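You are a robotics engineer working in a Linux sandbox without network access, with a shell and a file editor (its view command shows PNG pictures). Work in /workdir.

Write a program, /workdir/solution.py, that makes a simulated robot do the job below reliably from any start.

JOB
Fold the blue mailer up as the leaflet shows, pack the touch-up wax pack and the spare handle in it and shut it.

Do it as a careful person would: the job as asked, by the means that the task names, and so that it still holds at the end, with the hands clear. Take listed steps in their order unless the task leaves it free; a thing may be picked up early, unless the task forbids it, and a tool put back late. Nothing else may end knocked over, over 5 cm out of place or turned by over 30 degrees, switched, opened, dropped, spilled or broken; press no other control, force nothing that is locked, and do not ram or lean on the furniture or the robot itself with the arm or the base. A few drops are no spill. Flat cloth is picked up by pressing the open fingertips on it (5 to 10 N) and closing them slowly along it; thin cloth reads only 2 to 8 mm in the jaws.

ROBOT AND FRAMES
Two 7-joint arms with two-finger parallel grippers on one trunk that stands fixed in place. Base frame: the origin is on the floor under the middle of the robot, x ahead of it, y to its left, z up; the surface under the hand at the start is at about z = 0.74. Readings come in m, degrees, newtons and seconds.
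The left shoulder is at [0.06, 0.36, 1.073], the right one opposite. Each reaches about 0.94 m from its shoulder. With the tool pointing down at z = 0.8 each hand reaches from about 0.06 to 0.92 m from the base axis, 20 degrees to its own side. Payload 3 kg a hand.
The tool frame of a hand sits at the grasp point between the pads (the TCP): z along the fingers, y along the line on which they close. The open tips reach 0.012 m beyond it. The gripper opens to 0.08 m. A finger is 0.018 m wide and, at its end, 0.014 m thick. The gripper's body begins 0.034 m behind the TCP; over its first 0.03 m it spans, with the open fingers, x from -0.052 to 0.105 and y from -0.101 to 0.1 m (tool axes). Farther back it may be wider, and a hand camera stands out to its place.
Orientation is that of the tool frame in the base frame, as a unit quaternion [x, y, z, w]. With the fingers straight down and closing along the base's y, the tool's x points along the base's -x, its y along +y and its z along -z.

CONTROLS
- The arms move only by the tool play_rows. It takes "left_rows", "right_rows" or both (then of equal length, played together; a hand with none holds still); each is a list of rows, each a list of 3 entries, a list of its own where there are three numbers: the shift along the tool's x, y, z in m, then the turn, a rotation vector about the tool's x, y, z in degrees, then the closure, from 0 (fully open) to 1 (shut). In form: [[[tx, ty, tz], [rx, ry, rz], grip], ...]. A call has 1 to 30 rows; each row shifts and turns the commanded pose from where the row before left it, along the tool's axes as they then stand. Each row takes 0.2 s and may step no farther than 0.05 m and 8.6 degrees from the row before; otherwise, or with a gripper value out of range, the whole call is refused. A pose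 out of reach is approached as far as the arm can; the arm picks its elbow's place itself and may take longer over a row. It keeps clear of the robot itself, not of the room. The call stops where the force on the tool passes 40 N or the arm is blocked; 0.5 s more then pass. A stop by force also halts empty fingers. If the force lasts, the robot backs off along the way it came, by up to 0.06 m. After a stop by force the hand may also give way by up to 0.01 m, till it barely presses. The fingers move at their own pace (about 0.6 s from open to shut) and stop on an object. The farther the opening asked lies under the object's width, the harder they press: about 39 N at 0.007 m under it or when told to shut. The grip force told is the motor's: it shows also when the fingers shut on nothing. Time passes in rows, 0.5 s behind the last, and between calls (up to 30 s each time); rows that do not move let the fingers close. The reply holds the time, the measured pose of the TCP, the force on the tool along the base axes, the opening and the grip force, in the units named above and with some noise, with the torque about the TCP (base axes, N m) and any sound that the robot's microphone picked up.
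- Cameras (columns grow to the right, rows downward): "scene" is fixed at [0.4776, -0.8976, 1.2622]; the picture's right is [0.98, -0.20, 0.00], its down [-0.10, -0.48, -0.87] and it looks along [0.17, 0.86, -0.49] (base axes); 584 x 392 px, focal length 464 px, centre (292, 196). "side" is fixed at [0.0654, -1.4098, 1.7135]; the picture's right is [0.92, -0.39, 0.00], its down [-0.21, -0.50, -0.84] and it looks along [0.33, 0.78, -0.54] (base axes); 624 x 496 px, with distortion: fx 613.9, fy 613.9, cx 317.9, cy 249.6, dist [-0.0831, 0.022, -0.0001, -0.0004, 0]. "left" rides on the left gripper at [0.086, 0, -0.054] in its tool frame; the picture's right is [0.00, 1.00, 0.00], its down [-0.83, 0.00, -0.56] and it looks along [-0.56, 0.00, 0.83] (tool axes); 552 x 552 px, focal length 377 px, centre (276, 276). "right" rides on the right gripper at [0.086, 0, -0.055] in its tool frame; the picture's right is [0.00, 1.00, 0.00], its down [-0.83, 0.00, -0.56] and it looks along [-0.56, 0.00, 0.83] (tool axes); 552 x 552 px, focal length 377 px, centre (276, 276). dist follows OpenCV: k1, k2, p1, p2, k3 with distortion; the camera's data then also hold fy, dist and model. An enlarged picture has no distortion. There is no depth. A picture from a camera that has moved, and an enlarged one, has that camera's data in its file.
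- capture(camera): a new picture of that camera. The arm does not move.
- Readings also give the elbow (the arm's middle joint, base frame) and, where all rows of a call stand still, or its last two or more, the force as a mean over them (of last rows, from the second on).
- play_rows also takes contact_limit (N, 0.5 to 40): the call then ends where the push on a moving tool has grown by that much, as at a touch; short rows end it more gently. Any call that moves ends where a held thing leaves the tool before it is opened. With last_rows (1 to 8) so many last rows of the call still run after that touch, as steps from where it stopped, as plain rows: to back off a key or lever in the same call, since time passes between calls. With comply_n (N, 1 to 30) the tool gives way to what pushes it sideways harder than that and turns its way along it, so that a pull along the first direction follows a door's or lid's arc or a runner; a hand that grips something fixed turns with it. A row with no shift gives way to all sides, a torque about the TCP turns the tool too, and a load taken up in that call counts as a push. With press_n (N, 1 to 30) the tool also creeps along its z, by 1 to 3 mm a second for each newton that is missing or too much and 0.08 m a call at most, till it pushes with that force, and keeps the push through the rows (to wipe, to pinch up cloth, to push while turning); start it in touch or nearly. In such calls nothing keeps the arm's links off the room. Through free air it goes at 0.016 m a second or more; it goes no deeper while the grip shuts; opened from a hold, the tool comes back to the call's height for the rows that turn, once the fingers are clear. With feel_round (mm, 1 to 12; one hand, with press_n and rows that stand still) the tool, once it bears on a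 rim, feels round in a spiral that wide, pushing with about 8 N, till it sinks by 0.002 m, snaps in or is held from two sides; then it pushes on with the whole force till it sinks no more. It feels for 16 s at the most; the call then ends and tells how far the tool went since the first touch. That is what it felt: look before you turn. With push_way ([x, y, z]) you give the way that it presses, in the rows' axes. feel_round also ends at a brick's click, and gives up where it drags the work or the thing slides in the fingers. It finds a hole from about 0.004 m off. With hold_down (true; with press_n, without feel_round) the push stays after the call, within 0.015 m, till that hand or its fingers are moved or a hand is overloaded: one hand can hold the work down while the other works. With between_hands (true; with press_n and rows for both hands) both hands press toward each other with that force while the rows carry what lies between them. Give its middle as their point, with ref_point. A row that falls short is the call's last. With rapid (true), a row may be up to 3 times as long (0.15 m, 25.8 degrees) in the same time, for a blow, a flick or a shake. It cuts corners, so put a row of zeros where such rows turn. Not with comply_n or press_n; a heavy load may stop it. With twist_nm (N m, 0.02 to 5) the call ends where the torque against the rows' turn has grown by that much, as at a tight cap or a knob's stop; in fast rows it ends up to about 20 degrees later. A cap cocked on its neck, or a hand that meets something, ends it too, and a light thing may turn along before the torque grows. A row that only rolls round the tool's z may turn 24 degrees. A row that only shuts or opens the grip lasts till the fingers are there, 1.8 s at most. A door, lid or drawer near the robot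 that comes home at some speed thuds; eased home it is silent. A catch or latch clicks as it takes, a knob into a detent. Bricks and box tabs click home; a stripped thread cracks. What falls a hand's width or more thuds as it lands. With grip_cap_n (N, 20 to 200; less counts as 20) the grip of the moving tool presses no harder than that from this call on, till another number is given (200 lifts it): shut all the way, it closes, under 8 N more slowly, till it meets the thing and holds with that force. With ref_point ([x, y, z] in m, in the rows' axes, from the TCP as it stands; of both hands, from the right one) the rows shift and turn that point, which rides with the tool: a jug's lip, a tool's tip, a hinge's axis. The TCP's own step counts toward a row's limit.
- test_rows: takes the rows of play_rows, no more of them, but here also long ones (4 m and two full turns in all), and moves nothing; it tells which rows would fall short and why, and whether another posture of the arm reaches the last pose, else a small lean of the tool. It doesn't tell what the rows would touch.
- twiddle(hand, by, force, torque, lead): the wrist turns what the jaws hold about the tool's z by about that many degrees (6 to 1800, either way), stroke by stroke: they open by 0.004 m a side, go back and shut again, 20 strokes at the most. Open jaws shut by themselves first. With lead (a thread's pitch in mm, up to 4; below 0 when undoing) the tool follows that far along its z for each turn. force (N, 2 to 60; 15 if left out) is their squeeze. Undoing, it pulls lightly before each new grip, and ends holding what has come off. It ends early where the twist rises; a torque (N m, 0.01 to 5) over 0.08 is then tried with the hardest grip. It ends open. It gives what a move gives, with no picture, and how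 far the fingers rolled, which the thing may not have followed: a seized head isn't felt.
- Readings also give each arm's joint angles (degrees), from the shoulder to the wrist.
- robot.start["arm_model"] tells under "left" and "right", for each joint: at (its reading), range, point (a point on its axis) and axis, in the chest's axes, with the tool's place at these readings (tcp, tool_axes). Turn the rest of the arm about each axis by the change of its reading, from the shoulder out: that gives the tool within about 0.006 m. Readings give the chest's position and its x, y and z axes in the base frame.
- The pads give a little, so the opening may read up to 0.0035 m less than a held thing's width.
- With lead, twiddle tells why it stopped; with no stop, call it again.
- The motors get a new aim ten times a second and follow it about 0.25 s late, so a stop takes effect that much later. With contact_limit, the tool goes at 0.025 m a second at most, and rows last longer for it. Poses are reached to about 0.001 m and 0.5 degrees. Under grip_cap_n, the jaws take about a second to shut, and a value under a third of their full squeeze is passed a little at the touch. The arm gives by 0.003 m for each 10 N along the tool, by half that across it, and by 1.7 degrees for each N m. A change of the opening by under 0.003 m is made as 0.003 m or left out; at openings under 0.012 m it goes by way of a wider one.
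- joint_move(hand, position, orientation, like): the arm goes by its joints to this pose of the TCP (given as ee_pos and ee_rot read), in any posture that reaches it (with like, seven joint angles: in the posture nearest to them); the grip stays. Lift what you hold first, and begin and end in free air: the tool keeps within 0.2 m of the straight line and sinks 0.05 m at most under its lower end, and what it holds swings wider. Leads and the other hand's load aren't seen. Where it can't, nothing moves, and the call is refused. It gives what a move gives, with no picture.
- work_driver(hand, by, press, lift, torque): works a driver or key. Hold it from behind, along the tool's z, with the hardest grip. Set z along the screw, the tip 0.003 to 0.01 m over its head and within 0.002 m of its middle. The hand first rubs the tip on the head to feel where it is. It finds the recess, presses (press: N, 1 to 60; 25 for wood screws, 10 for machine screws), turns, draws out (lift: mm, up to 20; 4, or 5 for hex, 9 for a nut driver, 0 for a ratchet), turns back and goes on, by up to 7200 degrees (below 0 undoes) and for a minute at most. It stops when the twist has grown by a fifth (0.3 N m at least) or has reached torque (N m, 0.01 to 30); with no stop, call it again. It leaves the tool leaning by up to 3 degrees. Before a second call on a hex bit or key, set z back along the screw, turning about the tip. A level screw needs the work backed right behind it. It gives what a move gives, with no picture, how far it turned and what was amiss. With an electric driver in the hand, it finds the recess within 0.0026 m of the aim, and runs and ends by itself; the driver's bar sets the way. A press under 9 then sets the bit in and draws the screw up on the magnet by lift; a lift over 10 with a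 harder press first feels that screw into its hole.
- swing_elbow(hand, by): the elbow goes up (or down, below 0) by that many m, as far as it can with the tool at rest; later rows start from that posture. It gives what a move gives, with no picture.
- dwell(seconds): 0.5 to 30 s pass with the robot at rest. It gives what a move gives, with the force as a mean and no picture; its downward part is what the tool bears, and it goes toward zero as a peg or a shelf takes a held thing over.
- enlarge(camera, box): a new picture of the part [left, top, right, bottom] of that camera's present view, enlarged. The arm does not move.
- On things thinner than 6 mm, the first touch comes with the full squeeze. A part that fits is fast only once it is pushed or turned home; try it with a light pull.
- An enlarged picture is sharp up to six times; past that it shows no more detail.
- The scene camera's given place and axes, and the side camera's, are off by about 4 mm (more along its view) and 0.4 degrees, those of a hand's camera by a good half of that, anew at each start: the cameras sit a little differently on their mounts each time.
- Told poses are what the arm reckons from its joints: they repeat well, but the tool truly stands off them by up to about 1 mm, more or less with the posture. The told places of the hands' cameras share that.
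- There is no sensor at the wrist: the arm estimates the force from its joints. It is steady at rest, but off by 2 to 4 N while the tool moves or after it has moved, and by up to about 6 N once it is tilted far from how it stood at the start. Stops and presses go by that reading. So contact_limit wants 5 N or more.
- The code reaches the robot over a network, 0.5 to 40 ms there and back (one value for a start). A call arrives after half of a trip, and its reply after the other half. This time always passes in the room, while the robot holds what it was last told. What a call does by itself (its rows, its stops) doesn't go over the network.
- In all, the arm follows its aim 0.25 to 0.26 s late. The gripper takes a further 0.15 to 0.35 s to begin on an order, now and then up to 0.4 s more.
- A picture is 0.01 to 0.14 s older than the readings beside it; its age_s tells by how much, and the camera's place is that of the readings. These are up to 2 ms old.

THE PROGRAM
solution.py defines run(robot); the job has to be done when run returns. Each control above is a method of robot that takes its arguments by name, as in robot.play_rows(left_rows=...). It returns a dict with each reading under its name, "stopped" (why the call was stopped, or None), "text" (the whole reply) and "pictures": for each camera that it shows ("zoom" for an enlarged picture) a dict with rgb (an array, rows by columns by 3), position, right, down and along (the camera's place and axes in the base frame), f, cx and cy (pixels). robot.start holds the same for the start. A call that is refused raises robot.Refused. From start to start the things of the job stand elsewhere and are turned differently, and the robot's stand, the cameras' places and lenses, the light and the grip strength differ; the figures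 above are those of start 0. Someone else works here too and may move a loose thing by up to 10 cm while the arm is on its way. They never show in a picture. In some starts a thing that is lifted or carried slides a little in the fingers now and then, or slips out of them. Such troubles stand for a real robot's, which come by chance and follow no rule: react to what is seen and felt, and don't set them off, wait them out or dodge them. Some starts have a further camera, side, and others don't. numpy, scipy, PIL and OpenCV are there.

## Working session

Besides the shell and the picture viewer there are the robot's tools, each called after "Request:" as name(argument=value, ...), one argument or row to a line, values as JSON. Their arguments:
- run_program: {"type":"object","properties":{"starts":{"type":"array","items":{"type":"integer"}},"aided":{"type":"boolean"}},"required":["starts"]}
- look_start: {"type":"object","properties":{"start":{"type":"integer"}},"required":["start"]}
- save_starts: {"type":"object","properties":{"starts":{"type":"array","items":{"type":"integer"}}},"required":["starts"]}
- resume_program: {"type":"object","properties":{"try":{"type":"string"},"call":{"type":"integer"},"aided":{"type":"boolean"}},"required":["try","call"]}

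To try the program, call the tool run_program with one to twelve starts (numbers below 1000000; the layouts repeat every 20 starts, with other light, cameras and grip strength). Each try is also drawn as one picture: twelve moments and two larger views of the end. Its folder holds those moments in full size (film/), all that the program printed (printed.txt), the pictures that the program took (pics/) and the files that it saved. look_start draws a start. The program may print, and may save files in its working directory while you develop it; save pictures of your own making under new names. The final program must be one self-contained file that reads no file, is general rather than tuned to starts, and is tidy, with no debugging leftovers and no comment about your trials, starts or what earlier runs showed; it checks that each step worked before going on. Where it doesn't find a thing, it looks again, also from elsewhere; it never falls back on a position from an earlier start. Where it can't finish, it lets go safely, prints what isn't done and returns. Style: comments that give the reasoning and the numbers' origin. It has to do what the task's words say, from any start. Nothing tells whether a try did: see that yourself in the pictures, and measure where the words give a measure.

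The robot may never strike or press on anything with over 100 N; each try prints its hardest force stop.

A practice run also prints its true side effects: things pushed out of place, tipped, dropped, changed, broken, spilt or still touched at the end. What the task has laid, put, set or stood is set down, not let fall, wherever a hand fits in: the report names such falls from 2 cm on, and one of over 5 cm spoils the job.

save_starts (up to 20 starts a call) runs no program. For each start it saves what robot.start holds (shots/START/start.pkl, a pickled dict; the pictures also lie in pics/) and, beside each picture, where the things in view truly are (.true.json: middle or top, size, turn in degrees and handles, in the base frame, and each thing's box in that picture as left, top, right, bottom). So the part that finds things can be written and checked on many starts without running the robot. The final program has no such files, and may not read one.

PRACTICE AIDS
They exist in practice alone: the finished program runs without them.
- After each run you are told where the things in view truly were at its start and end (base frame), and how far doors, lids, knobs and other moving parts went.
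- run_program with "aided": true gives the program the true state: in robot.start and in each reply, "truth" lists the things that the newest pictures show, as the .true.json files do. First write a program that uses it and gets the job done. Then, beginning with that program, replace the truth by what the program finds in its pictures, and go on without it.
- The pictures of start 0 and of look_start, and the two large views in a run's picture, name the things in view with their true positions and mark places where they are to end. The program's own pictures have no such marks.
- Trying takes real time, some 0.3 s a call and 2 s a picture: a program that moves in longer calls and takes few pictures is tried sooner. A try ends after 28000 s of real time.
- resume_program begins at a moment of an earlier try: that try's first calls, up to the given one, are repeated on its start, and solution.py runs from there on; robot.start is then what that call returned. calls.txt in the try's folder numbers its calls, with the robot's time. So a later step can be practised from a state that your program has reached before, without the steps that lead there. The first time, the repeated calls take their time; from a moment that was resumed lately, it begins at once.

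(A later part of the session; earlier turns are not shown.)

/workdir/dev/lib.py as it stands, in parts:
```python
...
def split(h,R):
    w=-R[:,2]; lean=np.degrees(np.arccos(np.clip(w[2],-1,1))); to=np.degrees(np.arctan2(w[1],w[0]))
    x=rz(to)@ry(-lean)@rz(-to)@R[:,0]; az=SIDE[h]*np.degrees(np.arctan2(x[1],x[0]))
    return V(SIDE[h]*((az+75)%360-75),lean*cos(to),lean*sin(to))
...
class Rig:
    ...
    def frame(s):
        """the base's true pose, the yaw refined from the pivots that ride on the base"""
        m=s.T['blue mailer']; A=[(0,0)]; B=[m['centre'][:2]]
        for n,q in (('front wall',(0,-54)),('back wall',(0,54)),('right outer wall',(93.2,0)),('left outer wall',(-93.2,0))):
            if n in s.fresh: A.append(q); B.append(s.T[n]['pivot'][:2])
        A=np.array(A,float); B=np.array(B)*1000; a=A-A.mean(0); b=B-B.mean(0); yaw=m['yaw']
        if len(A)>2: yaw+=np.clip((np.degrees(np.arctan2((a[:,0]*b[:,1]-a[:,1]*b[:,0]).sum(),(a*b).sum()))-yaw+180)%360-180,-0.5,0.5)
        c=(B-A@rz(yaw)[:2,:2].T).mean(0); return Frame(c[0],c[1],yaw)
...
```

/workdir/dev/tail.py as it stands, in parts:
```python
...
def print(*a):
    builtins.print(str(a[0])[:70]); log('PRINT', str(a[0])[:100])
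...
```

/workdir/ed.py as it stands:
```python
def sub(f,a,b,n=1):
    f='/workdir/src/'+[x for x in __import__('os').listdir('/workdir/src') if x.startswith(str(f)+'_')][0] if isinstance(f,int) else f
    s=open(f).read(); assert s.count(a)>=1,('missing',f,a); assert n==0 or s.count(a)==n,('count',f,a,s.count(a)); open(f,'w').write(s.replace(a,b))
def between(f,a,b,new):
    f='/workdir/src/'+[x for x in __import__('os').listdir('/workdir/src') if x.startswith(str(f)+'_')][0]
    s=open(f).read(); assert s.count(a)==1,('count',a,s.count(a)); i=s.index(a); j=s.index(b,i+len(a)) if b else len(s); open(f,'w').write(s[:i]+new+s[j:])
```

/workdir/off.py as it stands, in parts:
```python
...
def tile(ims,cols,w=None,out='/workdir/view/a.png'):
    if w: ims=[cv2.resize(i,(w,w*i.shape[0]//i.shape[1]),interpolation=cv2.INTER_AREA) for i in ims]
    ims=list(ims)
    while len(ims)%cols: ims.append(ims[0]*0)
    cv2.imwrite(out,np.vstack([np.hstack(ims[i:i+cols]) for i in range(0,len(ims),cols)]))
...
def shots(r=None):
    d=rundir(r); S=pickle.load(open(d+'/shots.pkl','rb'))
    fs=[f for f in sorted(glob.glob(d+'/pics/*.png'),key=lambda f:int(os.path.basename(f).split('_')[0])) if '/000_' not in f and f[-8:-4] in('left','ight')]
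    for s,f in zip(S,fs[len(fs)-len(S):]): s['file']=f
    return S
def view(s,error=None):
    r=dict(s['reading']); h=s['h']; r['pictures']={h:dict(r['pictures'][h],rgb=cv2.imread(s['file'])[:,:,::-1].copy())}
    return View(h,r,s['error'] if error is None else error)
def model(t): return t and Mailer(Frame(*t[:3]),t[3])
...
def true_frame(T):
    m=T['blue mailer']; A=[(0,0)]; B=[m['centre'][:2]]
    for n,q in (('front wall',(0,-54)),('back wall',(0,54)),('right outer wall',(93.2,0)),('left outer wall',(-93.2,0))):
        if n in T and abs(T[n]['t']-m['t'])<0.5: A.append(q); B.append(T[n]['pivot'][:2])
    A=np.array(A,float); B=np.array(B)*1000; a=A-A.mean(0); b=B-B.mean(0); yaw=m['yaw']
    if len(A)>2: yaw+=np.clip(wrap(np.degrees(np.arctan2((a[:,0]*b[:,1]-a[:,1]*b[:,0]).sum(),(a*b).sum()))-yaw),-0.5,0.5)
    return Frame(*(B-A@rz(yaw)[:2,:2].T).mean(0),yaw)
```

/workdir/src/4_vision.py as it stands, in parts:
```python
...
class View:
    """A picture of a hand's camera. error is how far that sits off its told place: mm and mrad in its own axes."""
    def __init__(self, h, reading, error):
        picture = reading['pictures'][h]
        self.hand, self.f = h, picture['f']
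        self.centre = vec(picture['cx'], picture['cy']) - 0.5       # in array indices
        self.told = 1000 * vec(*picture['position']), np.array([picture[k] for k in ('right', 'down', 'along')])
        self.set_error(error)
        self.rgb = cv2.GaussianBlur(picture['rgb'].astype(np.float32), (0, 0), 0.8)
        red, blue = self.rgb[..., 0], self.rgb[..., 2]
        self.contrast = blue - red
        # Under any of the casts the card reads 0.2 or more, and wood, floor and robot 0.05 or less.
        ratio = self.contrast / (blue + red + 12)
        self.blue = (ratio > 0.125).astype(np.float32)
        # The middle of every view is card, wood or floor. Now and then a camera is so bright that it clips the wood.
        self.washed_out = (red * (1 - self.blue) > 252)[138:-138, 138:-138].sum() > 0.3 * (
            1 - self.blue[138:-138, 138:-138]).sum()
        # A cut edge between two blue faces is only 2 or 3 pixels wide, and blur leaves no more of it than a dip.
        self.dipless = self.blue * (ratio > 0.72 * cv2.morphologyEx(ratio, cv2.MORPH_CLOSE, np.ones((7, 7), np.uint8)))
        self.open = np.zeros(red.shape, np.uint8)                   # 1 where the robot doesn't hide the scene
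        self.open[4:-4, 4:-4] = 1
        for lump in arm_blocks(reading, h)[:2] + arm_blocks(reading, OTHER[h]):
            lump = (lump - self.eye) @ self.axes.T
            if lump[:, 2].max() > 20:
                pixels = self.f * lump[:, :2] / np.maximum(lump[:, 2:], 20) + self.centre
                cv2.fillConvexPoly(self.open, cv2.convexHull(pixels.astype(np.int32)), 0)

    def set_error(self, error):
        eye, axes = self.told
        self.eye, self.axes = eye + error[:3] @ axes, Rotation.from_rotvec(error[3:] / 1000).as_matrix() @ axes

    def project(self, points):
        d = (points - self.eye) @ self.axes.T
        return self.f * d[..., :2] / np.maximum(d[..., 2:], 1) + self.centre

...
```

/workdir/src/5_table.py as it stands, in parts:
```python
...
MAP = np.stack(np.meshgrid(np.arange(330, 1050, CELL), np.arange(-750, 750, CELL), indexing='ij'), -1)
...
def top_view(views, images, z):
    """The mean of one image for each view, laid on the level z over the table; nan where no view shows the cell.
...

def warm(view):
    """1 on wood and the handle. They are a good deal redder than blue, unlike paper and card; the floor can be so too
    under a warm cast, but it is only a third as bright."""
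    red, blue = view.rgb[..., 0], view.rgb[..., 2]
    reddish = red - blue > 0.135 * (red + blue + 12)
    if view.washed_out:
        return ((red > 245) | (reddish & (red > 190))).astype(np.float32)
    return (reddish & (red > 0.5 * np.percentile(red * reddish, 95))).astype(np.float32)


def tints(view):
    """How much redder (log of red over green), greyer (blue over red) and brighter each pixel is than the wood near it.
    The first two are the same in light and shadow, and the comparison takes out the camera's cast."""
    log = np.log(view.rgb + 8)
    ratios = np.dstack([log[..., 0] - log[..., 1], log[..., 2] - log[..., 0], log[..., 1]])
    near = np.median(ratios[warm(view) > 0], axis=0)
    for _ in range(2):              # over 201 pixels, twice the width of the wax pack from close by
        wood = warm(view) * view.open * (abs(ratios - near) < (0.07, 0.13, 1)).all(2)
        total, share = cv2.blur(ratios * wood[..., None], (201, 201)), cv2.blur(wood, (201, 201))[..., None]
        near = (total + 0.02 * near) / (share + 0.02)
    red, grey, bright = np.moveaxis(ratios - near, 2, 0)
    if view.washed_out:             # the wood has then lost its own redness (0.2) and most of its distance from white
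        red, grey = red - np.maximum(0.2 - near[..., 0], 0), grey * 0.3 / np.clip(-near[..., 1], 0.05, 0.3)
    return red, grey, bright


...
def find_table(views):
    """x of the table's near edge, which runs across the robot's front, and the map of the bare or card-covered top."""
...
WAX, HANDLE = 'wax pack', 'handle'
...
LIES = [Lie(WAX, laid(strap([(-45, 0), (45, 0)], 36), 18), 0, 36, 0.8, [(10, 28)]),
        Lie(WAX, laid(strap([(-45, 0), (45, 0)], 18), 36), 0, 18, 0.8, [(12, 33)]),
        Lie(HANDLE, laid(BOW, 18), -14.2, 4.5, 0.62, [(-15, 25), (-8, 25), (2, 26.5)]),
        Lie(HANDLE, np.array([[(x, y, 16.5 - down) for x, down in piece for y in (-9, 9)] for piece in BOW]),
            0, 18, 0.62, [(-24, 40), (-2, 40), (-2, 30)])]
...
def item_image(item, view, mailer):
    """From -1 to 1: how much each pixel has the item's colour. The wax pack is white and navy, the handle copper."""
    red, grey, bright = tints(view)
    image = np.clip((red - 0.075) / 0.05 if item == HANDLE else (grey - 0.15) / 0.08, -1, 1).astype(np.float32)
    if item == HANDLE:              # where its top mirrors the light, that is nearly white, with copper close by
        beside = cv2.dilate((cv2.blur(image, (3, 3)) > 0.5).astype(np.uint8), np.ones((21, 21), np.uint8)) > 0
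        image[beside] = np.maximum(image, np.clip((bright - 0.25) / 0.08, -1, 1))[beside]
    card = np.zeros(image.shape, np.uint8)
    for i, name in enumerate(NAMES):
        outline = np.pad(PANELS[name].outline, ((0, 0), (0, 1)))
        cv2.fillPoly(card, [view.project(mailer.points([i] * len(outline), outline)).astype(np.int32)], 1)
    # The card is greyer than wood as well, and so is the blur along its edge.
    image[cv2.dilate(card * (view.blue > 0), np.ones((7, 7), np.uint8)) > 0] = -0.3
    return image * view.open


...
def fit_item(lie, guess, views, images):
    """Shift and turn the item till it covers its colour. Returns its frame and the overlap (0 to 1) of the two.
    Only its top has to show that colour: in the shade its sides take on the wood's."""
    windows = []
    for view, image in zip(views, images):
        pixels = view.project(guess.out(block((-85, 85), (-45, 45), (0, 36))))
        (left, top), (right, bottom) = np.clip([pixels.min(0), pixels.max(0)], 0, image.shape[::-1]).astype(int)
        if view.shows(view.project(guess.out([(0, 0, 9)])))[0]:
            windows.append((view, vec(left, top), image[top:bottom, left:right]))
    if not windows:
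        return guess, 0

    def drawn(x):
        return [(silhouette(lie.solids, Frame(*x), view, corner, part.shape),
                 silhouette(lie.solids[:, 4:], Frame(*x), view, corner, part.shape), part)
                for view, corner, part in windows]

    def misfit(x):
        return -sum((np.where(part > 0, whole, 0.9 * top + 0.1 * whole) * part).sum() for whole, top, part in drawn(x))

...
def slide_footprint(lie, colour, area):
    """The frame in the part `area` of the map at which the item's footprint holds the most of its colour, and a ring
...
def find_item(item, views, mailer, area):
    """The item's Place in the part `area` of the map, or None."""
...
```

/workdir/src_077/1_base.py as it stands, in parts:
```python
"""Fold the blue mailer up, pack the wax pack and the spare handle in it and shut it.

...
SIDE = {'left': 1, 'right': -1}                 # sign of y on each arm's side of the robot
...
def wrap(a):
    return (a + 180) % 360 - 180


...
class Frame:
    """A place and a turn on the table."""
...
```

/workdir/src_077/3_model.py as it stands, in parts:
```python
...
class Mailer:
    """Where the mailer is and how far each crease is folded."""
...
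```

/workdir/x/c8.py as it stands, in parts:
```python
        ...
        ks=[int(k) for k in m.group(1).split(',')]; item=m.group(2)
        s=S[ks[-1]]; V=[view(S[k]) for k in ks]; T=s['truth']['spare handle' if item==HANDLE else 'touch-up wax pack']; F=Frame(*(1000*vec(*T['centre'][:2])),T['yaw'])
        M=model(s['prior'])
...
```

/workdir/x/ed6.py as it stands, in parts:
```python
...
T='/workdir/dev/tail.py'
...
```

View /workdir/view/a.png

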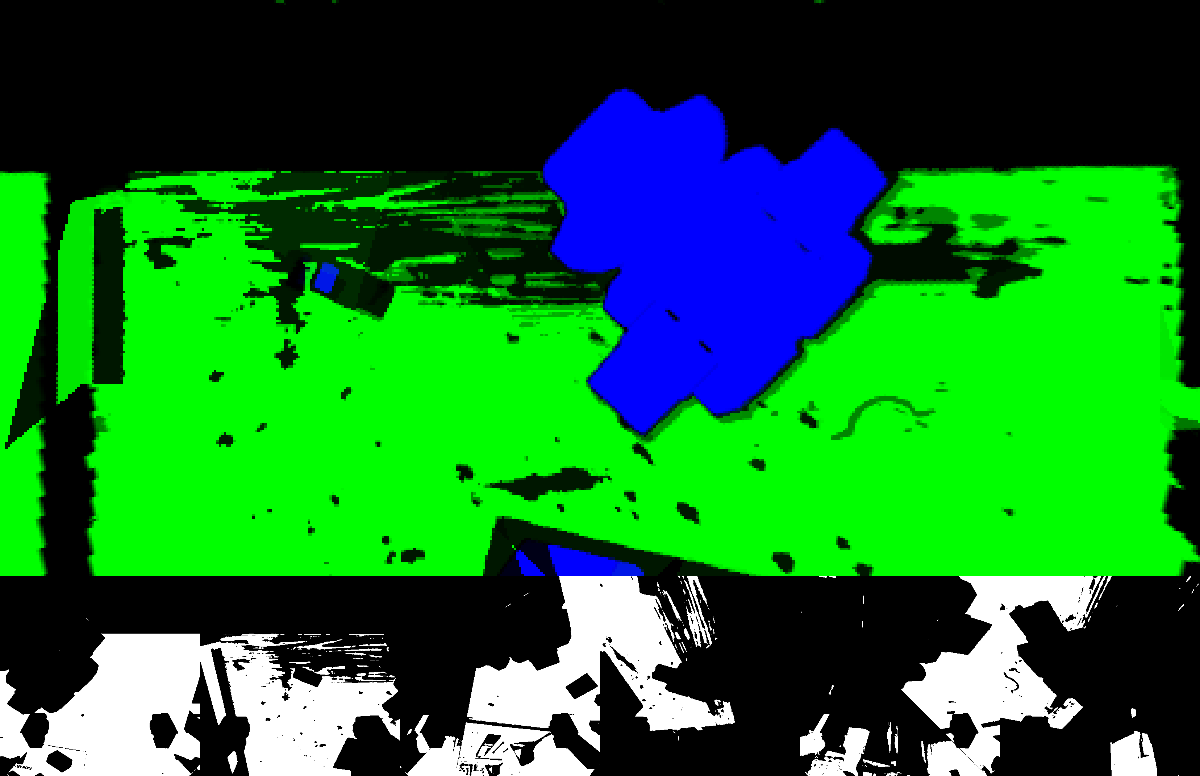

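```bash
cd /workdir && cat > x/ed1.py <<'E'
from ed import *
between(4,"        # The middle of every view is card, wood or floor.","        # A cut edge between two blue faces","")
sub(4,"""                cv2.fillConvexPoly(self.open, cv2.convexHull(pixels.astype(np.int32)), 0)
""","""                cv2.fillConvexPoly(self.open, cv2.convexHull(pixels.astype(np.int32)), 0)
        # Beside the card, the middle of a picture shows mostly the table's wood, or floor that is a third as bright.
        # Now and then a camera is so overexposed that it clips the wood, and the floor then comes much closer to it.
        middle = np.vstack([self.rgb[138:-138, 138:-138][(self.open > self.blue)[138:-138, 138:-138]], self.rgb[0, 0]])
        self.washed_out = (middle[:, 0] > 252).mean() > 0.3
        self.floor = np.percentile(middle[:, 0], 95) * (0.75 if self.washed_out else 0.5)
        self.wood = np.median(middle[middle[:, 0] >= self.floor], axis=0)
""")
between(5,"def warm(view):","def tints(view):",'''def warm(view):
    """1 on wood and the handle. Under any cast, paper has only two thirds of the wood's ratio of red to blue."""
    red, blue = view.rgb[..., 0], view.rgb[..., 2]
    return ((red * view.wood[2] > 0.78 * blue * view.wood[0]) & (red > view.floor)).astype(np.float32)


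''')
E
./r x/ed1.py && cat > x/surv.py <<'E'
from off import *
import multiprocessing as mp
def tinted(s,gain):
    r=dict(s['reading']); h=s['h']; rgb=np.clip(cv2.imread(s['file'])[:,:,::-1]*np.array(gain),0,255).astype(np.uint8)
    r['pictures']={h:dict(r['pictures'][h],rgb=rgb)}; return View(h,r,s['error'])
def one(a):
    d,mode=a; cv2.setNumThreads(1)
    S=shots(os.path.basename(d).replace('start',''))
    if len(S)<7 or S[0]['call']>12 or not S[5]['truth'].get('spare handle'): return None
    err={s['h']:s['error'] for s in S[6:12][::-1]}
    if len(err)<2: err={h:np.zeros(6) for h in SIDE}
    S=[dict(s,error=err[s['h']]) for s in S[:6]]; T=S[5]['truth']
    base={h:view([s for s in S if s['h']==h][0]).wood for h in SIDE}
    def gain(h):
        w=base[h]
        if mode=='-': return (1,1,1)
        if mode=='cool': return (0.92,1,1.3*0+min(1.25,w[0]*0.92/w[2]/1.25))
        if mode=='warm': return (1.05,1,w[0]*1.05/w[2]/2.1)
        if mode=='dark': return (100/w[0],)*3
        if mode[0]==h[0] or mode[0]=='b': return (float(mode[1:])/w[0],)*3
        return (1,1,1)
    V=[tinted(s,gain(s['h'])) for s in S]
    m=Mailer(true_frame(T),{})
    out='%s %-5s'%(os.path.basename(d),mode); bad=False
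    try: edge,top=find_table(V)
    except Trouble: return out+' NO EDGE',True
    e=min((edge-x for x in (440,490,540)),key=abs); bad|=abs(e)>5; out+=' edge %+.1f top %.2f'%(e,top[(MAP[...,0]>edge+10)&(MAP[...,0]<edge+380)&(abs(MAP[...,1])<480)].mean())
    area = (MAP[..., 0] > edge) & (cv2.blur(top.astype(np.float32), (41, 41)) > 0.4)
    for item,n in ((WAX,'touch-up wax pack'),(HANDLE,'spare handle')):
        p=find_item(item,V,m,area)
        if p is None: out+=' | %s NONE'%item; bad=True; continue
        dd=np.hypot(*(p.frame.c[:2]-1000*np.array(T[n]['centre'][:2]))); k=[l is p.lie for l in LIES].index(True)
        out+=' | %s lie%d %.1f'%(item,k,dd); bad|=dd>8 or k not in (0,2)
    return out,bad
if __name__=='__main__':
    D={}
    for d in sorted(glob.glob('/workdir/runs/*/shots.pkl')):
        d=os.path.dirname(d)
        if int(os.path.basename(d)[:3])>=53 and len(glob.glob(d+'/pics/00[5-9]_*png'))>0: D[d.split('start')[1]]=d
    modes=sys.argv[1].split(','); ds=list(D.values())[::int(sys.argv[2])]
    with mp.Pool(os.cpu_count()) as P: R=[r for r in P.map(one,[(d,m) for m in modes for d in ds],1) if r]
    for o,b in R:
        if b or len(sys.argv)>3: print(o)
    print(len(R),'cases',sum(b for o,b in R),'bad')
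E
nproc; time OMP_NUM_THREADS=1 OPENBLAS_NUM_THREADS=1 ./r x/surv.py - 1 v
```

```text
2
053_start2 -     edge -0.4 top 0.97 | wax pack lie0 0.8 | handle lie2 0.3
053_start3 -     edge -0.4 top 0.97 | wax pack lie0 1.7 | handle lie2 0.1
053_start8 -     edge -0.9 top 0.97 | wax pack lie0 1.5 | handle lie2 2.5
059_start20 -     edge -1.1 top 0.97 | wax pack lie0 1.3 | handle lie2 0.4
059_start22 -     edge -1.8 top 0.97 | wax pack lie0 1.1 | handle lie2 1.7
059_start23 -     edge +1.6 top 0.97 | wax pack lie0 2.4 | handle lie2 2.9
059_start31 -     edge +0.4 top 0.97 | wax pack lie0 2.7 | handle lie2 2.1
072_start34 -     edge -1.5 top 0.96 | wax pack lie0 1.5 | handle lie2 1.9
077_start35 -     edge -1.2 top 0.98 | wax pack lie0 0.5 | handle lie2 0.4
064_start21 -     edge -1.9 top 0.96 | wax pack lie0 1.2 | handle lie2 0.5
061_start24 -     edge -0.7 top 0.96 | wax pack lie0 1.7 | handle lie2 1.0
061_start25 -     edge -1.5 top 0.97 | wax pack lie0 1.2 | handle lie2 1.4
061_start26 -     edge -1.6 top 0.96 | wax pack lie0 2.3 | handle lie2 1.4
061_start29 -     edge -1.7 top 0.97 | wax pack lie0 4.4 | handle lie2 2.3
064_start30 -     edge -1.4 top 0.96 | wax pack lie0 1.3 | handle lie2 0.8
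064_start32 -     edge -1.7 top 0.97 | wax pack lie0 0.6 | handle lie2 0.6
064_start33 -     edge -0.9 top 0.97 | wax pack lie0 2.3 | handle lie2 2.4
064_start36 -     edge -1.6 top 0.97 | wax pack lie0 0.6 | handle lie2 1.3
064_start37 -     edge -2.2 top 0.97 | wax pack lie0 1.3 | handle lie2 0.7
064_start38 -     edge -1.4 top 0.97 | wax pack lie0 2.9 | handle lie2 0.2
067_start40 -     edge -1.0 top 0.97 | wax pack lie0 2.0 | handle lie2 1.1
067_start41 -     edge +0.2 top 0.97 | wax pack lie0 3.4 | handle lie2 1.2
067_start42 -     edge -1.8 top 0.97 | wax pack lie0 0.3 | handle lie2 1.6
067_start43 -     edge -1.5 top 0.97 | wax pack lie0 2.6 | handle lie2 0.3
067_start44 -     edge -3.1 top 0.97 | wax pack lie0 0.3 | handle lie2 2.9
067_start45 -     edge -0.4 top 0.97 | wax pack lie0 2.8 | handle lie2 1.7
067_start46 -     edge +1.9 top 0.97 | wax pack lie0 3.2 | handle lie2 3.6
067_start47 -     edge -1.1 top 0.97 | wax pack lie0 1.6 | handle lie2 1.7
069_start48 -     edge -1.8 top 0.97 | wax pack lie0 1.6 | handle lie2 2.9
069_start49 -     edge +0.0 top 0.98 | wax pack lie0 2.2 | handle lie2 1.6
069_start50 -     edge -2.1 top 0.97 | wax pack lie0 0.9 | handle lie2 0.9
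069_start51 -     edge -2.3 top 0.97 | wax pack lie0 1.6 | handle lie2 0.4
069_start52 -     edge -1.7 top 0.97 | wax pack lie0 0.8 | handle lie2 0.5
069_start53 -     edge -1.8 top 0.97 | wax pack lie0 1.2 | handle lie2 2.1
075_start54 -     edge -0.8 top 0.97 | wax pack lie0 1.2 | handle lie2 0.7
069_start55 -     edge -0.3 top 0.98 | wax pack lie0 1.6 | handle lie2 2.0
069_start56 -     edge -0.9 top 0.96 | wax pack lie0 2.0 | handle lie2 0.5
069_start57 -     edge -2.3 top 0.97 | wax pack lie0 2.2 | handle lie2 1.8
069_start58 -     edge -1.5 top 0.97 | wax pack lie0 0.1 | handle lie2 0.7
069_start59 -     edge -2.8 top 0.97 | wax pack lie0 2.0 | handle lie2 3.2
074_start28 -     edge -2.0 top 0.97 | wax pack lie0 0.2 | handle lie2 0.3
073_start39 -     edge -1.4 top 0.97 | wax pack lie0 1.3 | handle lie2 2.9
079_start117 -     edge -0.5 top 0.98 | wax pack lie0 0.9 | handle lie2 1.4
079_start208 -     edge +0.1 top 0.98 | wax pack lie0 2.5 | handle lie2 6.4
079_start209 -     edge -1.6 top 0.98 | wax pack lie0 1.7 | handle lie2 1.1
45 cases 0 bad
real	0m32.492s
user	0m58.879s
sys	0m3.732s
```

```bash
cd /workdir && time OMP_NUM_THREADS=1 OPENBLAS_NUM_THREADS=1 ./r x/surv.py cool,warm,dark,b250,b290,l350,r350 2
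```

```text
079_start208 cool  NO EDGE
079_start208 warm  edge -0.3 top 0.97 | wax pack lie1 287.4 | handle lie2 6.4
079_start208 dark  NO EDGE
079_start208 b250  NO EDGE
053_start8 b290  edge -0.2 top 0.98 | wax pack lie0 1.4 | handle NONE
061_start26 b290  edge -0.7 top 0.96 | wax pack lie0 1.6 | handle NONE
079_start208 b290  edge -0.3 top 0.99 | wax pack lie1 1096.8 | handle lie2 7.4
059_start31 l350  edge +0.0 top 0.97 | wax pack lie0 2.6 | handle NONE
064_start36 l350  edge -2.0 top 0.97 | wax pack lie0 1.0 | handle NONE
067_start43 l350  edge -2.6 top 0.97 | wax pack NONE | handle lie2 3.6
069_start51 l350  edge -2.4 top 0.97 | wax pack lie0 1.5 | handle NONE
069_start53 l350  edge -1.8 top 0.97 | wax pack lie0 1.8 | handle NONE
079_start208 r350  edge -1.0 top 0.99 | wax pack NONE | handle lie2 7.6
161 cases 13 bad
real	1m50.045s
user	3m23.365s
sys	0m13.123s
```

```bash
cd /workdir && cat > x/a.py <<'E'
from off import *
sys.path.insert(0,'x'); from surv import tinted
ims=[]
for r,g in (('53_8',290),('61_26',290),('59_31',350),('64_36',350),('69_51',350),('79_208',0)):
    S=shots(r); T=S[5]['truth']; c=1000*np.array(T['spare handle']['centre'])
    g=g/view(S[0]).wood[0] if g else 1
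    v=tinted(S[0],(g,g,g)); m=Mailer(true_frame(T),{})
    x,y=v.project(c).astype(int); im=item_image(HANDLE,v,m)
    f,o=fit_item(LIES[2],Frame(*c[:2],T['spare handle']['yaw']),[v],[im]); print(r,v.washed_out,v.wood,o)
    cr=lambda a: cv2.resize(cv2.getRectSubPix(a.astype(np.float32),(130,130),(float(x),float(y))),(260,260),interpolation=cv2.INTER_NEAREST)
    ims.append((cr(v.rgb[:,:,::-1]).astype(np.uint8),np.dstack([cr(im*127+127)]*3).astype(np.uint8)))
tile([i[0] for i in ims]+[i[1] for i in ims],6)
E
./r x/a.py
```

```text
53_8 True [255.  245.5 179.8] 0.9253945480631277
61_26 True [255.  213.8 138. ] 0.4244604316546763
59_31 True [255.  255.  197.6] 0.537984496124031
64_36 True [255.  255.  196.7] 0.6993548387096774
69_51 True [255.  255.  184.7] 0.5080862533692723
79_208 True [254.3 254.1 221.4] 0.8524590163934426
```

View /workdir/view/a.png

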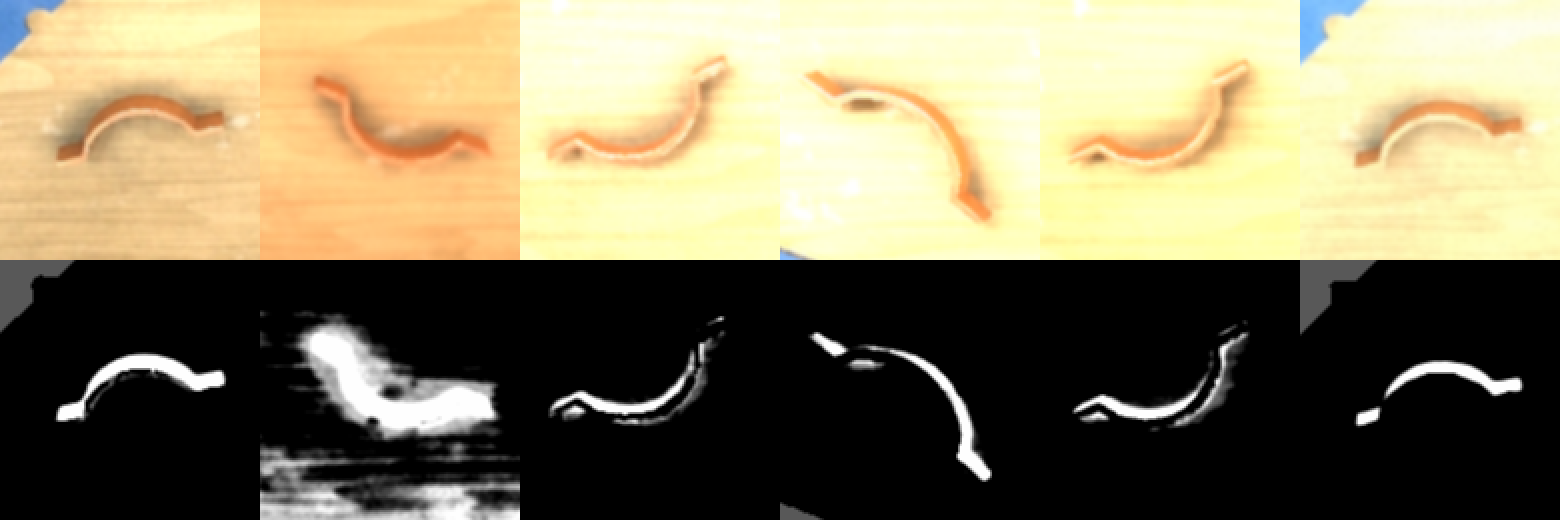

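```bash
cd /workdir && cat > x/ed1.py <<'E'
from ed import *
between(5,"    if view.washed_out:             # the wood has then lost","    return red, grey, bright",
"""    if view.washed_out:             # the wood keeps its redness only in the shade, and is not far from white
        shade = ratios[(warm(view) > 0) & (view.rgb[..., 0] < 250), 0]
        red = red - np.maximum(min(np.median(np.append(shade, 0.2)), 0.3) - near[..., 0], 0)
        grey = grey * 0.3 / np.clip(-near[..., 1], 0.05, 0.3)
""")
sub(5,"""        image[beside] = np.maximum(image, np.clip((bright - 0.25) / 0.08, -1, 1))[beside]
""","""        glint = np.where(view.rgb[..., 0] > 252, 0, -1) if view.washed_out else np.clip((bright - 0.25) / 0.08, -1, 1)
        image[beside] = np.maximum(image, glint)[beside]
""")
sub(5,"""    if not windows:
        return guess, 0
""","""    windows = [window for window in windows if not window[0].washed_out] or windows
    if not windows:
        return guess, 0
""")
E
./r x/ed1.py; ./r x/a.py; time OMP_NUM_THREADS=1 OPENBLAS_NUM_THREADS=1 ./r x/surv.py b250,b290,l350,r350,b350 2
```

```text
53_8 True [255.  245.5 179.8] 0.8629629629629629
61_26 True [255.  213.8 138. ] 0.9321663019693655
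59_31 True [255.  255.  197.6] 0.5090252707581228
64_36 True [255.  255.  196.7] 0.7758928571428572
69_51 True [255.  255.  184.7] 0.6294117647058823
79_208 True [254.3 254.1 221.4] 0.5025484199796126
053_start8 b250  edge -1.3 top 0.97 | wax pack lie0 1.8 | handle lie2 8.7
067_start41 b250  edge -0.5 top 0.96 | wax pack lie0 5.0 | handle lie2 9.0
079_start208 b250  NO EDGE
053_start2 b290  edge -1.1 top 0.97 | wax pack lie0 7.1 | handle NONE
053_start8 b290  edge -0.2 top 0.98 | wax pack lie0 1.4 | handle NONE
061_start26 b290  edge -0.7 top 0.96 | wax pack lie0 1.6 | handle NONE
069_start53 b290  edge -0.8 top 0.97 | wax pack lie0 1.7 | handle NONE
069_start57 b290  edge -1.5 top 0.97 | wax pack lie0 2.4 | handle NONE
073_start39 b290  edge -1.7 top 0.97 | wax pack lie0 6.4 | handle NONE
079_start208 b290  edge -0.3 top 0.99 | wax pack lie1 1096.8 | handle lie2 9.2
077_start35 l350  edge -1.4 top 0.98 | wax pack lie0 1.6 | handle lie2 8.7
073_start39 l350  edge -1.5 top 0.97 | wax pack lie0 1.8 | handle lie2 9.2
061_start26 r350  edge -1.5 top 0.96 | wax pack lie1 1074.1 | handle lie2 1.6
079_start208 r350  edge -1.0 top 0.99 | wax pack NONE | handle NONE
053_start2 b350  edge -0.2 top 0.97 | wax pack lie0 1.1 | handle NONE
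053_start8 b350  edge -0.6 top 0.99 | wax pack lie0 1.7 | handle lie2 11.8
059_start22 b350  edge -1.0 top 0.99 | wax pack lie0 0.9 | handle NONE
059_start31 b350  edge +0.4 top 0.95 | wax pack lie0 1.0 | handle NONE
077_start35 b350  edge -1.1 top 0.99 | wax pack lie0 2.6 | handle NONE
061_start24 b350  edge -0.3 top 0.97 | wax pack lie0 0.9 | handle NONE
061_start26 b350  edge -1.7 top 0.98 | wax pack lie0 1.2 | handle NONE
064_start32 b350  edge -1.3 top 0.98 | wax pack lie0 0.7 | handle NONE
067_start41 b350  edge +0.6 top 0.98 | wax pack lie0 2.7 | handle NONE
067_start43 b350  edge -1.5 top 0.98 | wax pack NONE | handle lie2 2.7
067_start45 b350  edge +0.1 top 0.99 | wax pack lie0 2.0 | handle NONE
067_start47 b350  edge -0.8 top 0.98 | wax pack lie0 1.5 | handle NONE
069_start51 b350  edge -2.0 top 0.97 | wax pack lie0 1.1 | handle NONE
069_start53 b350  edge -1.4 top 0.98 | wax pack lie0 1.9 | handle NONE
069_start55 b350  edge +0.2 top 0.99 | wax pack lie0 2.9 | handle NONE
069_start59 b350  edge -2.7 top 0.99 | wax pack lie0 2.2 | handle NONE
073_start39 b350  edge -1.2 top 0.98 | wax pack lie0 0.7 | handle NONE
079_start208 b350  NO EDGE
115 cases 32 bad
real	1m17.336s
user	2m20.917s
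sys	0m12.052s
```

```bash
cd /workdir && cat > x/ed1.py <<'E'
from ed import *
sub(5,"""        glint = np.where(view.rgb[..., 0] > 252, 0, -1) if view.washed_out else np.clip((bright - 0.25) / 0.08, -1, 1)
        image[beside] = np.maximum(image, glint)[beside]
""","""        image[beside] = np.maximum(image, np.clip((bright - 0.25) / 0.08, -1, 1))[beside]
""")
sub(5,"min(np.median(np.append(shade, 0.2)), 0.3)","np.clip(np.percentile(np.append(shade, 0.2), 40), 0.15, 0.3)")
E
./r x/ed1.py; ./r x/a.py; time OMP_NUM_THREADS=1 OPENBLAS_NUM_THREADS=1 ./r x/surv.py l290,r290,l350,r350 2
cat > x/hov.py <<'E'
from off import *
sys.path.insert(0,'x'); from surv import tinted
import multiprocessing as mp
def one(d):
    cv2.setNumThreads(1); out=[]
    S=shots(os.path.basename(d).replace('start',''))
    if len(S)<7 or S[0]['call']>12: return out
    done=set()
    for s in S[6:]:
        h=s['h']; p=1000*np.array(s['reading'][h+'_ee_pos'])
        for item,n in ((WAX,'touch-up wax pack'),(HANDLE,'spare handle')):
            t=s['truth'].get(n)
            if not t or abs(t['t']-s['t'])>1 or item in done: continue
            c=1000*np.array(t['centre'])
            if np.hypot(*(p-c)[:2])>50 or not 60<p[2]-740<110 or s['reading'][h+'_width']<0.07: continue
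            done.add(item); w=view(s).wood; o='%s %-8s'%(os.path.basename(d),item)
            for g in sys.argv[1].split(','):
                k=float(g)/w[0] if g!='-' else 1
                v=tinted(s,(k,k,k)); r=find_item(item,[v],model(s['prior']),np.linalg.norm(MAP-c[:2],axis=2)<140)
                if r is None: o+=' | %s NONE            '%g; continue
                e=(r.frame.c-c)@r.frame.R; o+=' | %s lie%d %+4.1f %+4.1f %+3.0f'%(g,[l is r.lie for l in LIES].index(True),e[0],e[1],wrap(2*(r.frame.yaw-t['yaw']))/2)
            out.append(o)
    return out
if __name__=='__main__':
    D={}
    for d in sorted(glob.glob('/workdir/runs/*/shots.pkl')):
        d=os.path.dirname(d)
        if int(os.path.basename(d)[:3])>=59: D[d.split('start')[1]]=d
    with mp.Pool(2) as P:
        for r in P.map(one,list(D.values())[::-1][::int(sys.argv[2])],1):
            for o in r: print(o)
E
time OMP_NUM_THREADS=1 OPENBLAS_NUM_THREADS=1 ./r x/hov.py -,260,300,370 3
```

```text
53_8 True [255.  245.5 179.8] 0.8462455303933254
61_26 True [255.  213.8 138. ] 0.8574338085539714
59_31 True [255.  255.  197.6] 0.49731182795698925
64_36 True [255.  255.  196.7] 0.7318611987381703
69_51 True [255.  255.  184.7] 0.5251857968620974
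79_208 True [254.3 254.1 221.4] 0.8703125
077_start35 l290  edge -1.3 top 0.98 | wax pack lie0 1.6 | handle lie2 8.7
067_start41 l290  edge +1.0 top 0.97 | wax pack lie0 3.4 | handle lie2 8.1
073_start39 l290  edge -2.0 top 0.96 | wax pack lie0 1.1 | handle lie2 9.3
053_start8 r290  edge -1.2 top 0.98 | wax pack lie0 2.6 | handle NONE
061_start26 r290  edge -1.4 top 0.96 | wax pack lie1 1074.1 | handle lie2 1.6
079_start208 r290  edge -0.1 top 0.99 | wax pack NONE | handle lie2 9.2
077_start35 l350  edge -1.4 top 0.98 | wax pack lie0 1.6 | handle lie2 8.7
067_start41 l350  edge +0.9 top 0.97 | wax pack lie0 3.4 | handle lie2 8.1
073_start39 l350  edge -1.5 top 0.97 | wax pack lie0 1.8 | handle lie2 9.3
061_start26 r350  edge -1.5 top 0.96 | wax pack lie1 1074.1 | handle lie2 1.6
079_start208 r350  edge -1.0 top 0.99 | wax pack NONE | handle lie2 6.9
92 cases 11 bad
079_start209 handle   | - lie2 +0.0 -0.5  +0 | 260 lie2 +0.8 -0.4  +0 | 300 lie2 +4.5 -1.2  +0 | 370 NONE            
079_start209 wax pack | - lie0 -0.3 +0.3  +1 | 260 lie0 -0.4 +0.2  +1 | 300 lie0 +0.3 +0.2  +1 | 370 lie0 +0.3 +0.4  +1
073_start39 wax pack | - lie0 -1.1 +0.2  +0 | 260 lie0 -1.3 +0.2  +0 | 300 lie0 -1.1 +0.2  +0 | 370 lie0 -0.9 +0.2  +0
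073_start39 handle   | - lie2 -0.6 -0.1  -1 | 260 lie2 -0.5 -0.6  -1 | 300 lie2 -0.5 -1.3  -3 | 370 NONE            
069_start58 handle   | - lie2 -0.5 -0.8  -1 | 260 lie2 -0.3 +2.5  +5 | 300 NONE             | 370 NONE            
069_start58 wax pack | - lie0 -0.4 +0.1  +1 | 260 lie0 -0.4 +0.0  +0 | 300 lie0 -0.5 -0.0  +1 | 370 lie0 -0.1 +0.3  +1
069_start55 wax pack | - lie0 +1.2 -0.8  +0 | 260 lie0 +1.2 -0.7  +0 | 300 lie0 +1.3 -0.9  +0 | 370 lie0 +1.9 -1.2  +0
069_start55 handle   | - lie2 -1.1 +0.9  -0 | 260 lie2 -1.9 +2.4  +4 | 300 NONE             | 370 NONE            
069_start52 wax pack | - lie0 +0.7 +0.3  -0 | 260 lie0 +0.6 +0.3  -0 | 300 lie0 +0.0 +0.2  +0 | 370 lie0 +0.3 +0.4  +0
069_start52 handle   | - lie2 -0.1 +0.0  -1 | 260 lie2 +1.0 -0.2  -1 | 300 lie2 +4.8 -1.6  -2 | 370 lie2 +7.6 -2.2  -2
069_start49 handle   | - lie2 +0.4 -1.1  +0 | 260 lie2 +0.6 -1.2  +0 | 300 lie2 +0.7 -1.6  +1 | 370 NONE            
069_start49 wax pack | - lie0 -0.0 -1.5  +1 | 260 lie0 -0.0 -1.5  +0 | 300 lie0 +0.0 -1.5  +0 | 370 lie0 +0.7 -1.5  +0
067_start46 wax pack | - lie0 -0.5 -0.5  +0 | 260 lie0 -0.5 -0.4  +0 | 300 lie0 -1.1 -0.4  +0 | 370 lie0 -1.1 -0.4  +0
067_start46 handle   | - lie2 +0.0 -2.9  -1 | 260 lie2 +2.9 -3.3  -2 | 300 lie2 +2.9 -4.2  -2 | 370 lie2 +2.3 -6.0  -1
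067_start43 wax pack | - lie0 +1.0 -0.3  +0 | 260 lie0 +1.0 -0.3  +0 | 300 lie0 +0.9 -0.4  +0 | 370 lie0 +2.8 -0.2  +0
067_start43 handle   | - lie2 +0.1 -1.2  +1 | 260 lie2 -4.2 -1.7  +4 | 300 NONE             | 370 NONE            
067_start40 wax pack | - lie0 +0.9 -0.2  +0 | 260 lie0 +0.8 -0.2  +0 | 300 lie0 +1.0 -0.2  +0 | 370 lie0 +0.8 -0.2  +0
067_start40 handle   | - lie2 +0.2 -0.2  +0 | 260 NONE             | 300 NONE             | 370 lie2 +43.3 -39.3 +62
064_start36 wax pack | - lie0 -0.7 +0.1  -0 | 260 lie0 -0.6 +0.1  -0 | 300 lie0 -1.3 +0.0  -0 | 370 lie0 -1.9 +0.2  -1
064_start36 handle   | - lie2 -1.0 -1.1  -0 | 260 lie2 -4.6 -0.8  +0 | 300 lie2 -3.9 -1.0  +3 | 370 lie2 -8.1 -2.5  +2
061_start26 wax pack | - lie0 +0.7 +1.1  +1 | 260 lie0 +0.8 +1.0  +0 | 300 lie0 +0.5 +1.1  +1 | 370 lie0 +0.1 +1.2  +1
061_start26 handle   | - lie2 +0.2 -0.2  -1 | 260 lie2 +0.3 -0.3  -1 | 300 lie2 +3.4 -1.7  -2 | 370 NONE            
064_start21 wax pack | - lie0 +1.0 -0.8  -0 | 260 lie0 +1.5 -0.8  -0 | 300 lie0 +6.3 -0.8  -0 | 370 lie0 +7.3 -0.8  -0
064_start21 handle   | - lie2 -0.4 -0.5  +0 | 260 lie2 -1.9 -1.4  -2 | 300 lie2 +3.9 -2.7  -1 | 370 lie2 +3.3 -5.8  +2
059_start31 wax pack | - lie0 +0.3 -0.3  +0 | 260 lie0 +0.4 -0.3  +0 | 300 lie0 +5.5 -0.4  +0 | 370 lie0 +6.3 -0.7  -1
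059_start31 handle   | - lie2 -0.4 -2.0  -0 | 260 lie2 -0.5 -2.5  -0 | 300 lie2 +1.3 -3.8  -2 | 370 lie2 +3.0 -6.6  +1
059_start20 wax pack | - lie0 +1.0 +0.7  +0 | 260 lie0 +0.9 +0.7  +0 | 300 lie0 +1.0 +0.7  +0 | 370 lie0 +1.4 +0.6  +0
059_start20 handle   | - lie2 -0.1 +1.4  +1 | 260 NONE             | 300 NONE             | 370 lie2 +38.4 -40.0 +62
real	0m59.527s
user	1m51.311s
sys	0m6.196s

real	0m17.327s
user	0m33.216s
sys	0m0.775s
```

```bash
cd /workdir && cat > x/a.py <<'E'
from off import *
sys.path.insert(0,'x'); from surv import tinted
S=shots('61_26'); T=S[5]['truth']; err={s['h']:s['error'] for s in S[6:12][::-1]}
S=[dict(s,error=err[s['h']]) for s in S[:6]]
k=290/view(S[1]).wood[0]
V=[tinted(s,(k,k,k) if s['h']=='right' else (1,1,1)) for s in S]; m=Mailer(true_frame(T),{})
edge,top=find_table(V); area = (MAP[..., 0] > edge) & (cv2.blur(top.astype(np.float32), (41, 41)) > 0.4)
images=[item_image(WAX,v,m) for v in V]
print(T['touch-up wax pack']['centre'],[v.washed_out for v in V])
for lie in LIES[:2]:
    colour = np.nan_to_num(top_view(V, images, 0.6 * lie.solids[:, 4:, 2].mean()), nan=-0.5)
    g=slide_footprint(lie, colour, area); print(g,fit_item(lie,g,V,images))
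im=np.dstack([colour*127+127]*2+[colour*127+127*area]).clip(0,255)
t=cv2.resize(im.astype(np.uint8),(1200,576),interpolation=cv2.INTER_NEAREST)
row=np.hstack([cv2.resize(v.rgb[:,:,::-1].astype(np.uint8),(200,200)) for v in V])
cv2.imwrite('view/a.png',np.vstack([t,row]))
E
./r x/a.py
```

```text
[0.666, -0.348, 0.749] [np.False_, np.True_, np.False_, np.True_, np.False_, np.True_]
(663.0 -357.0 30.0) ((665.4 -355.2 29.1), np.float64(0.9781144781144782))
(831.0 702.0 20.0) ((845.2 711.0 -0.5), np.float64(0.9968051118210862))
```

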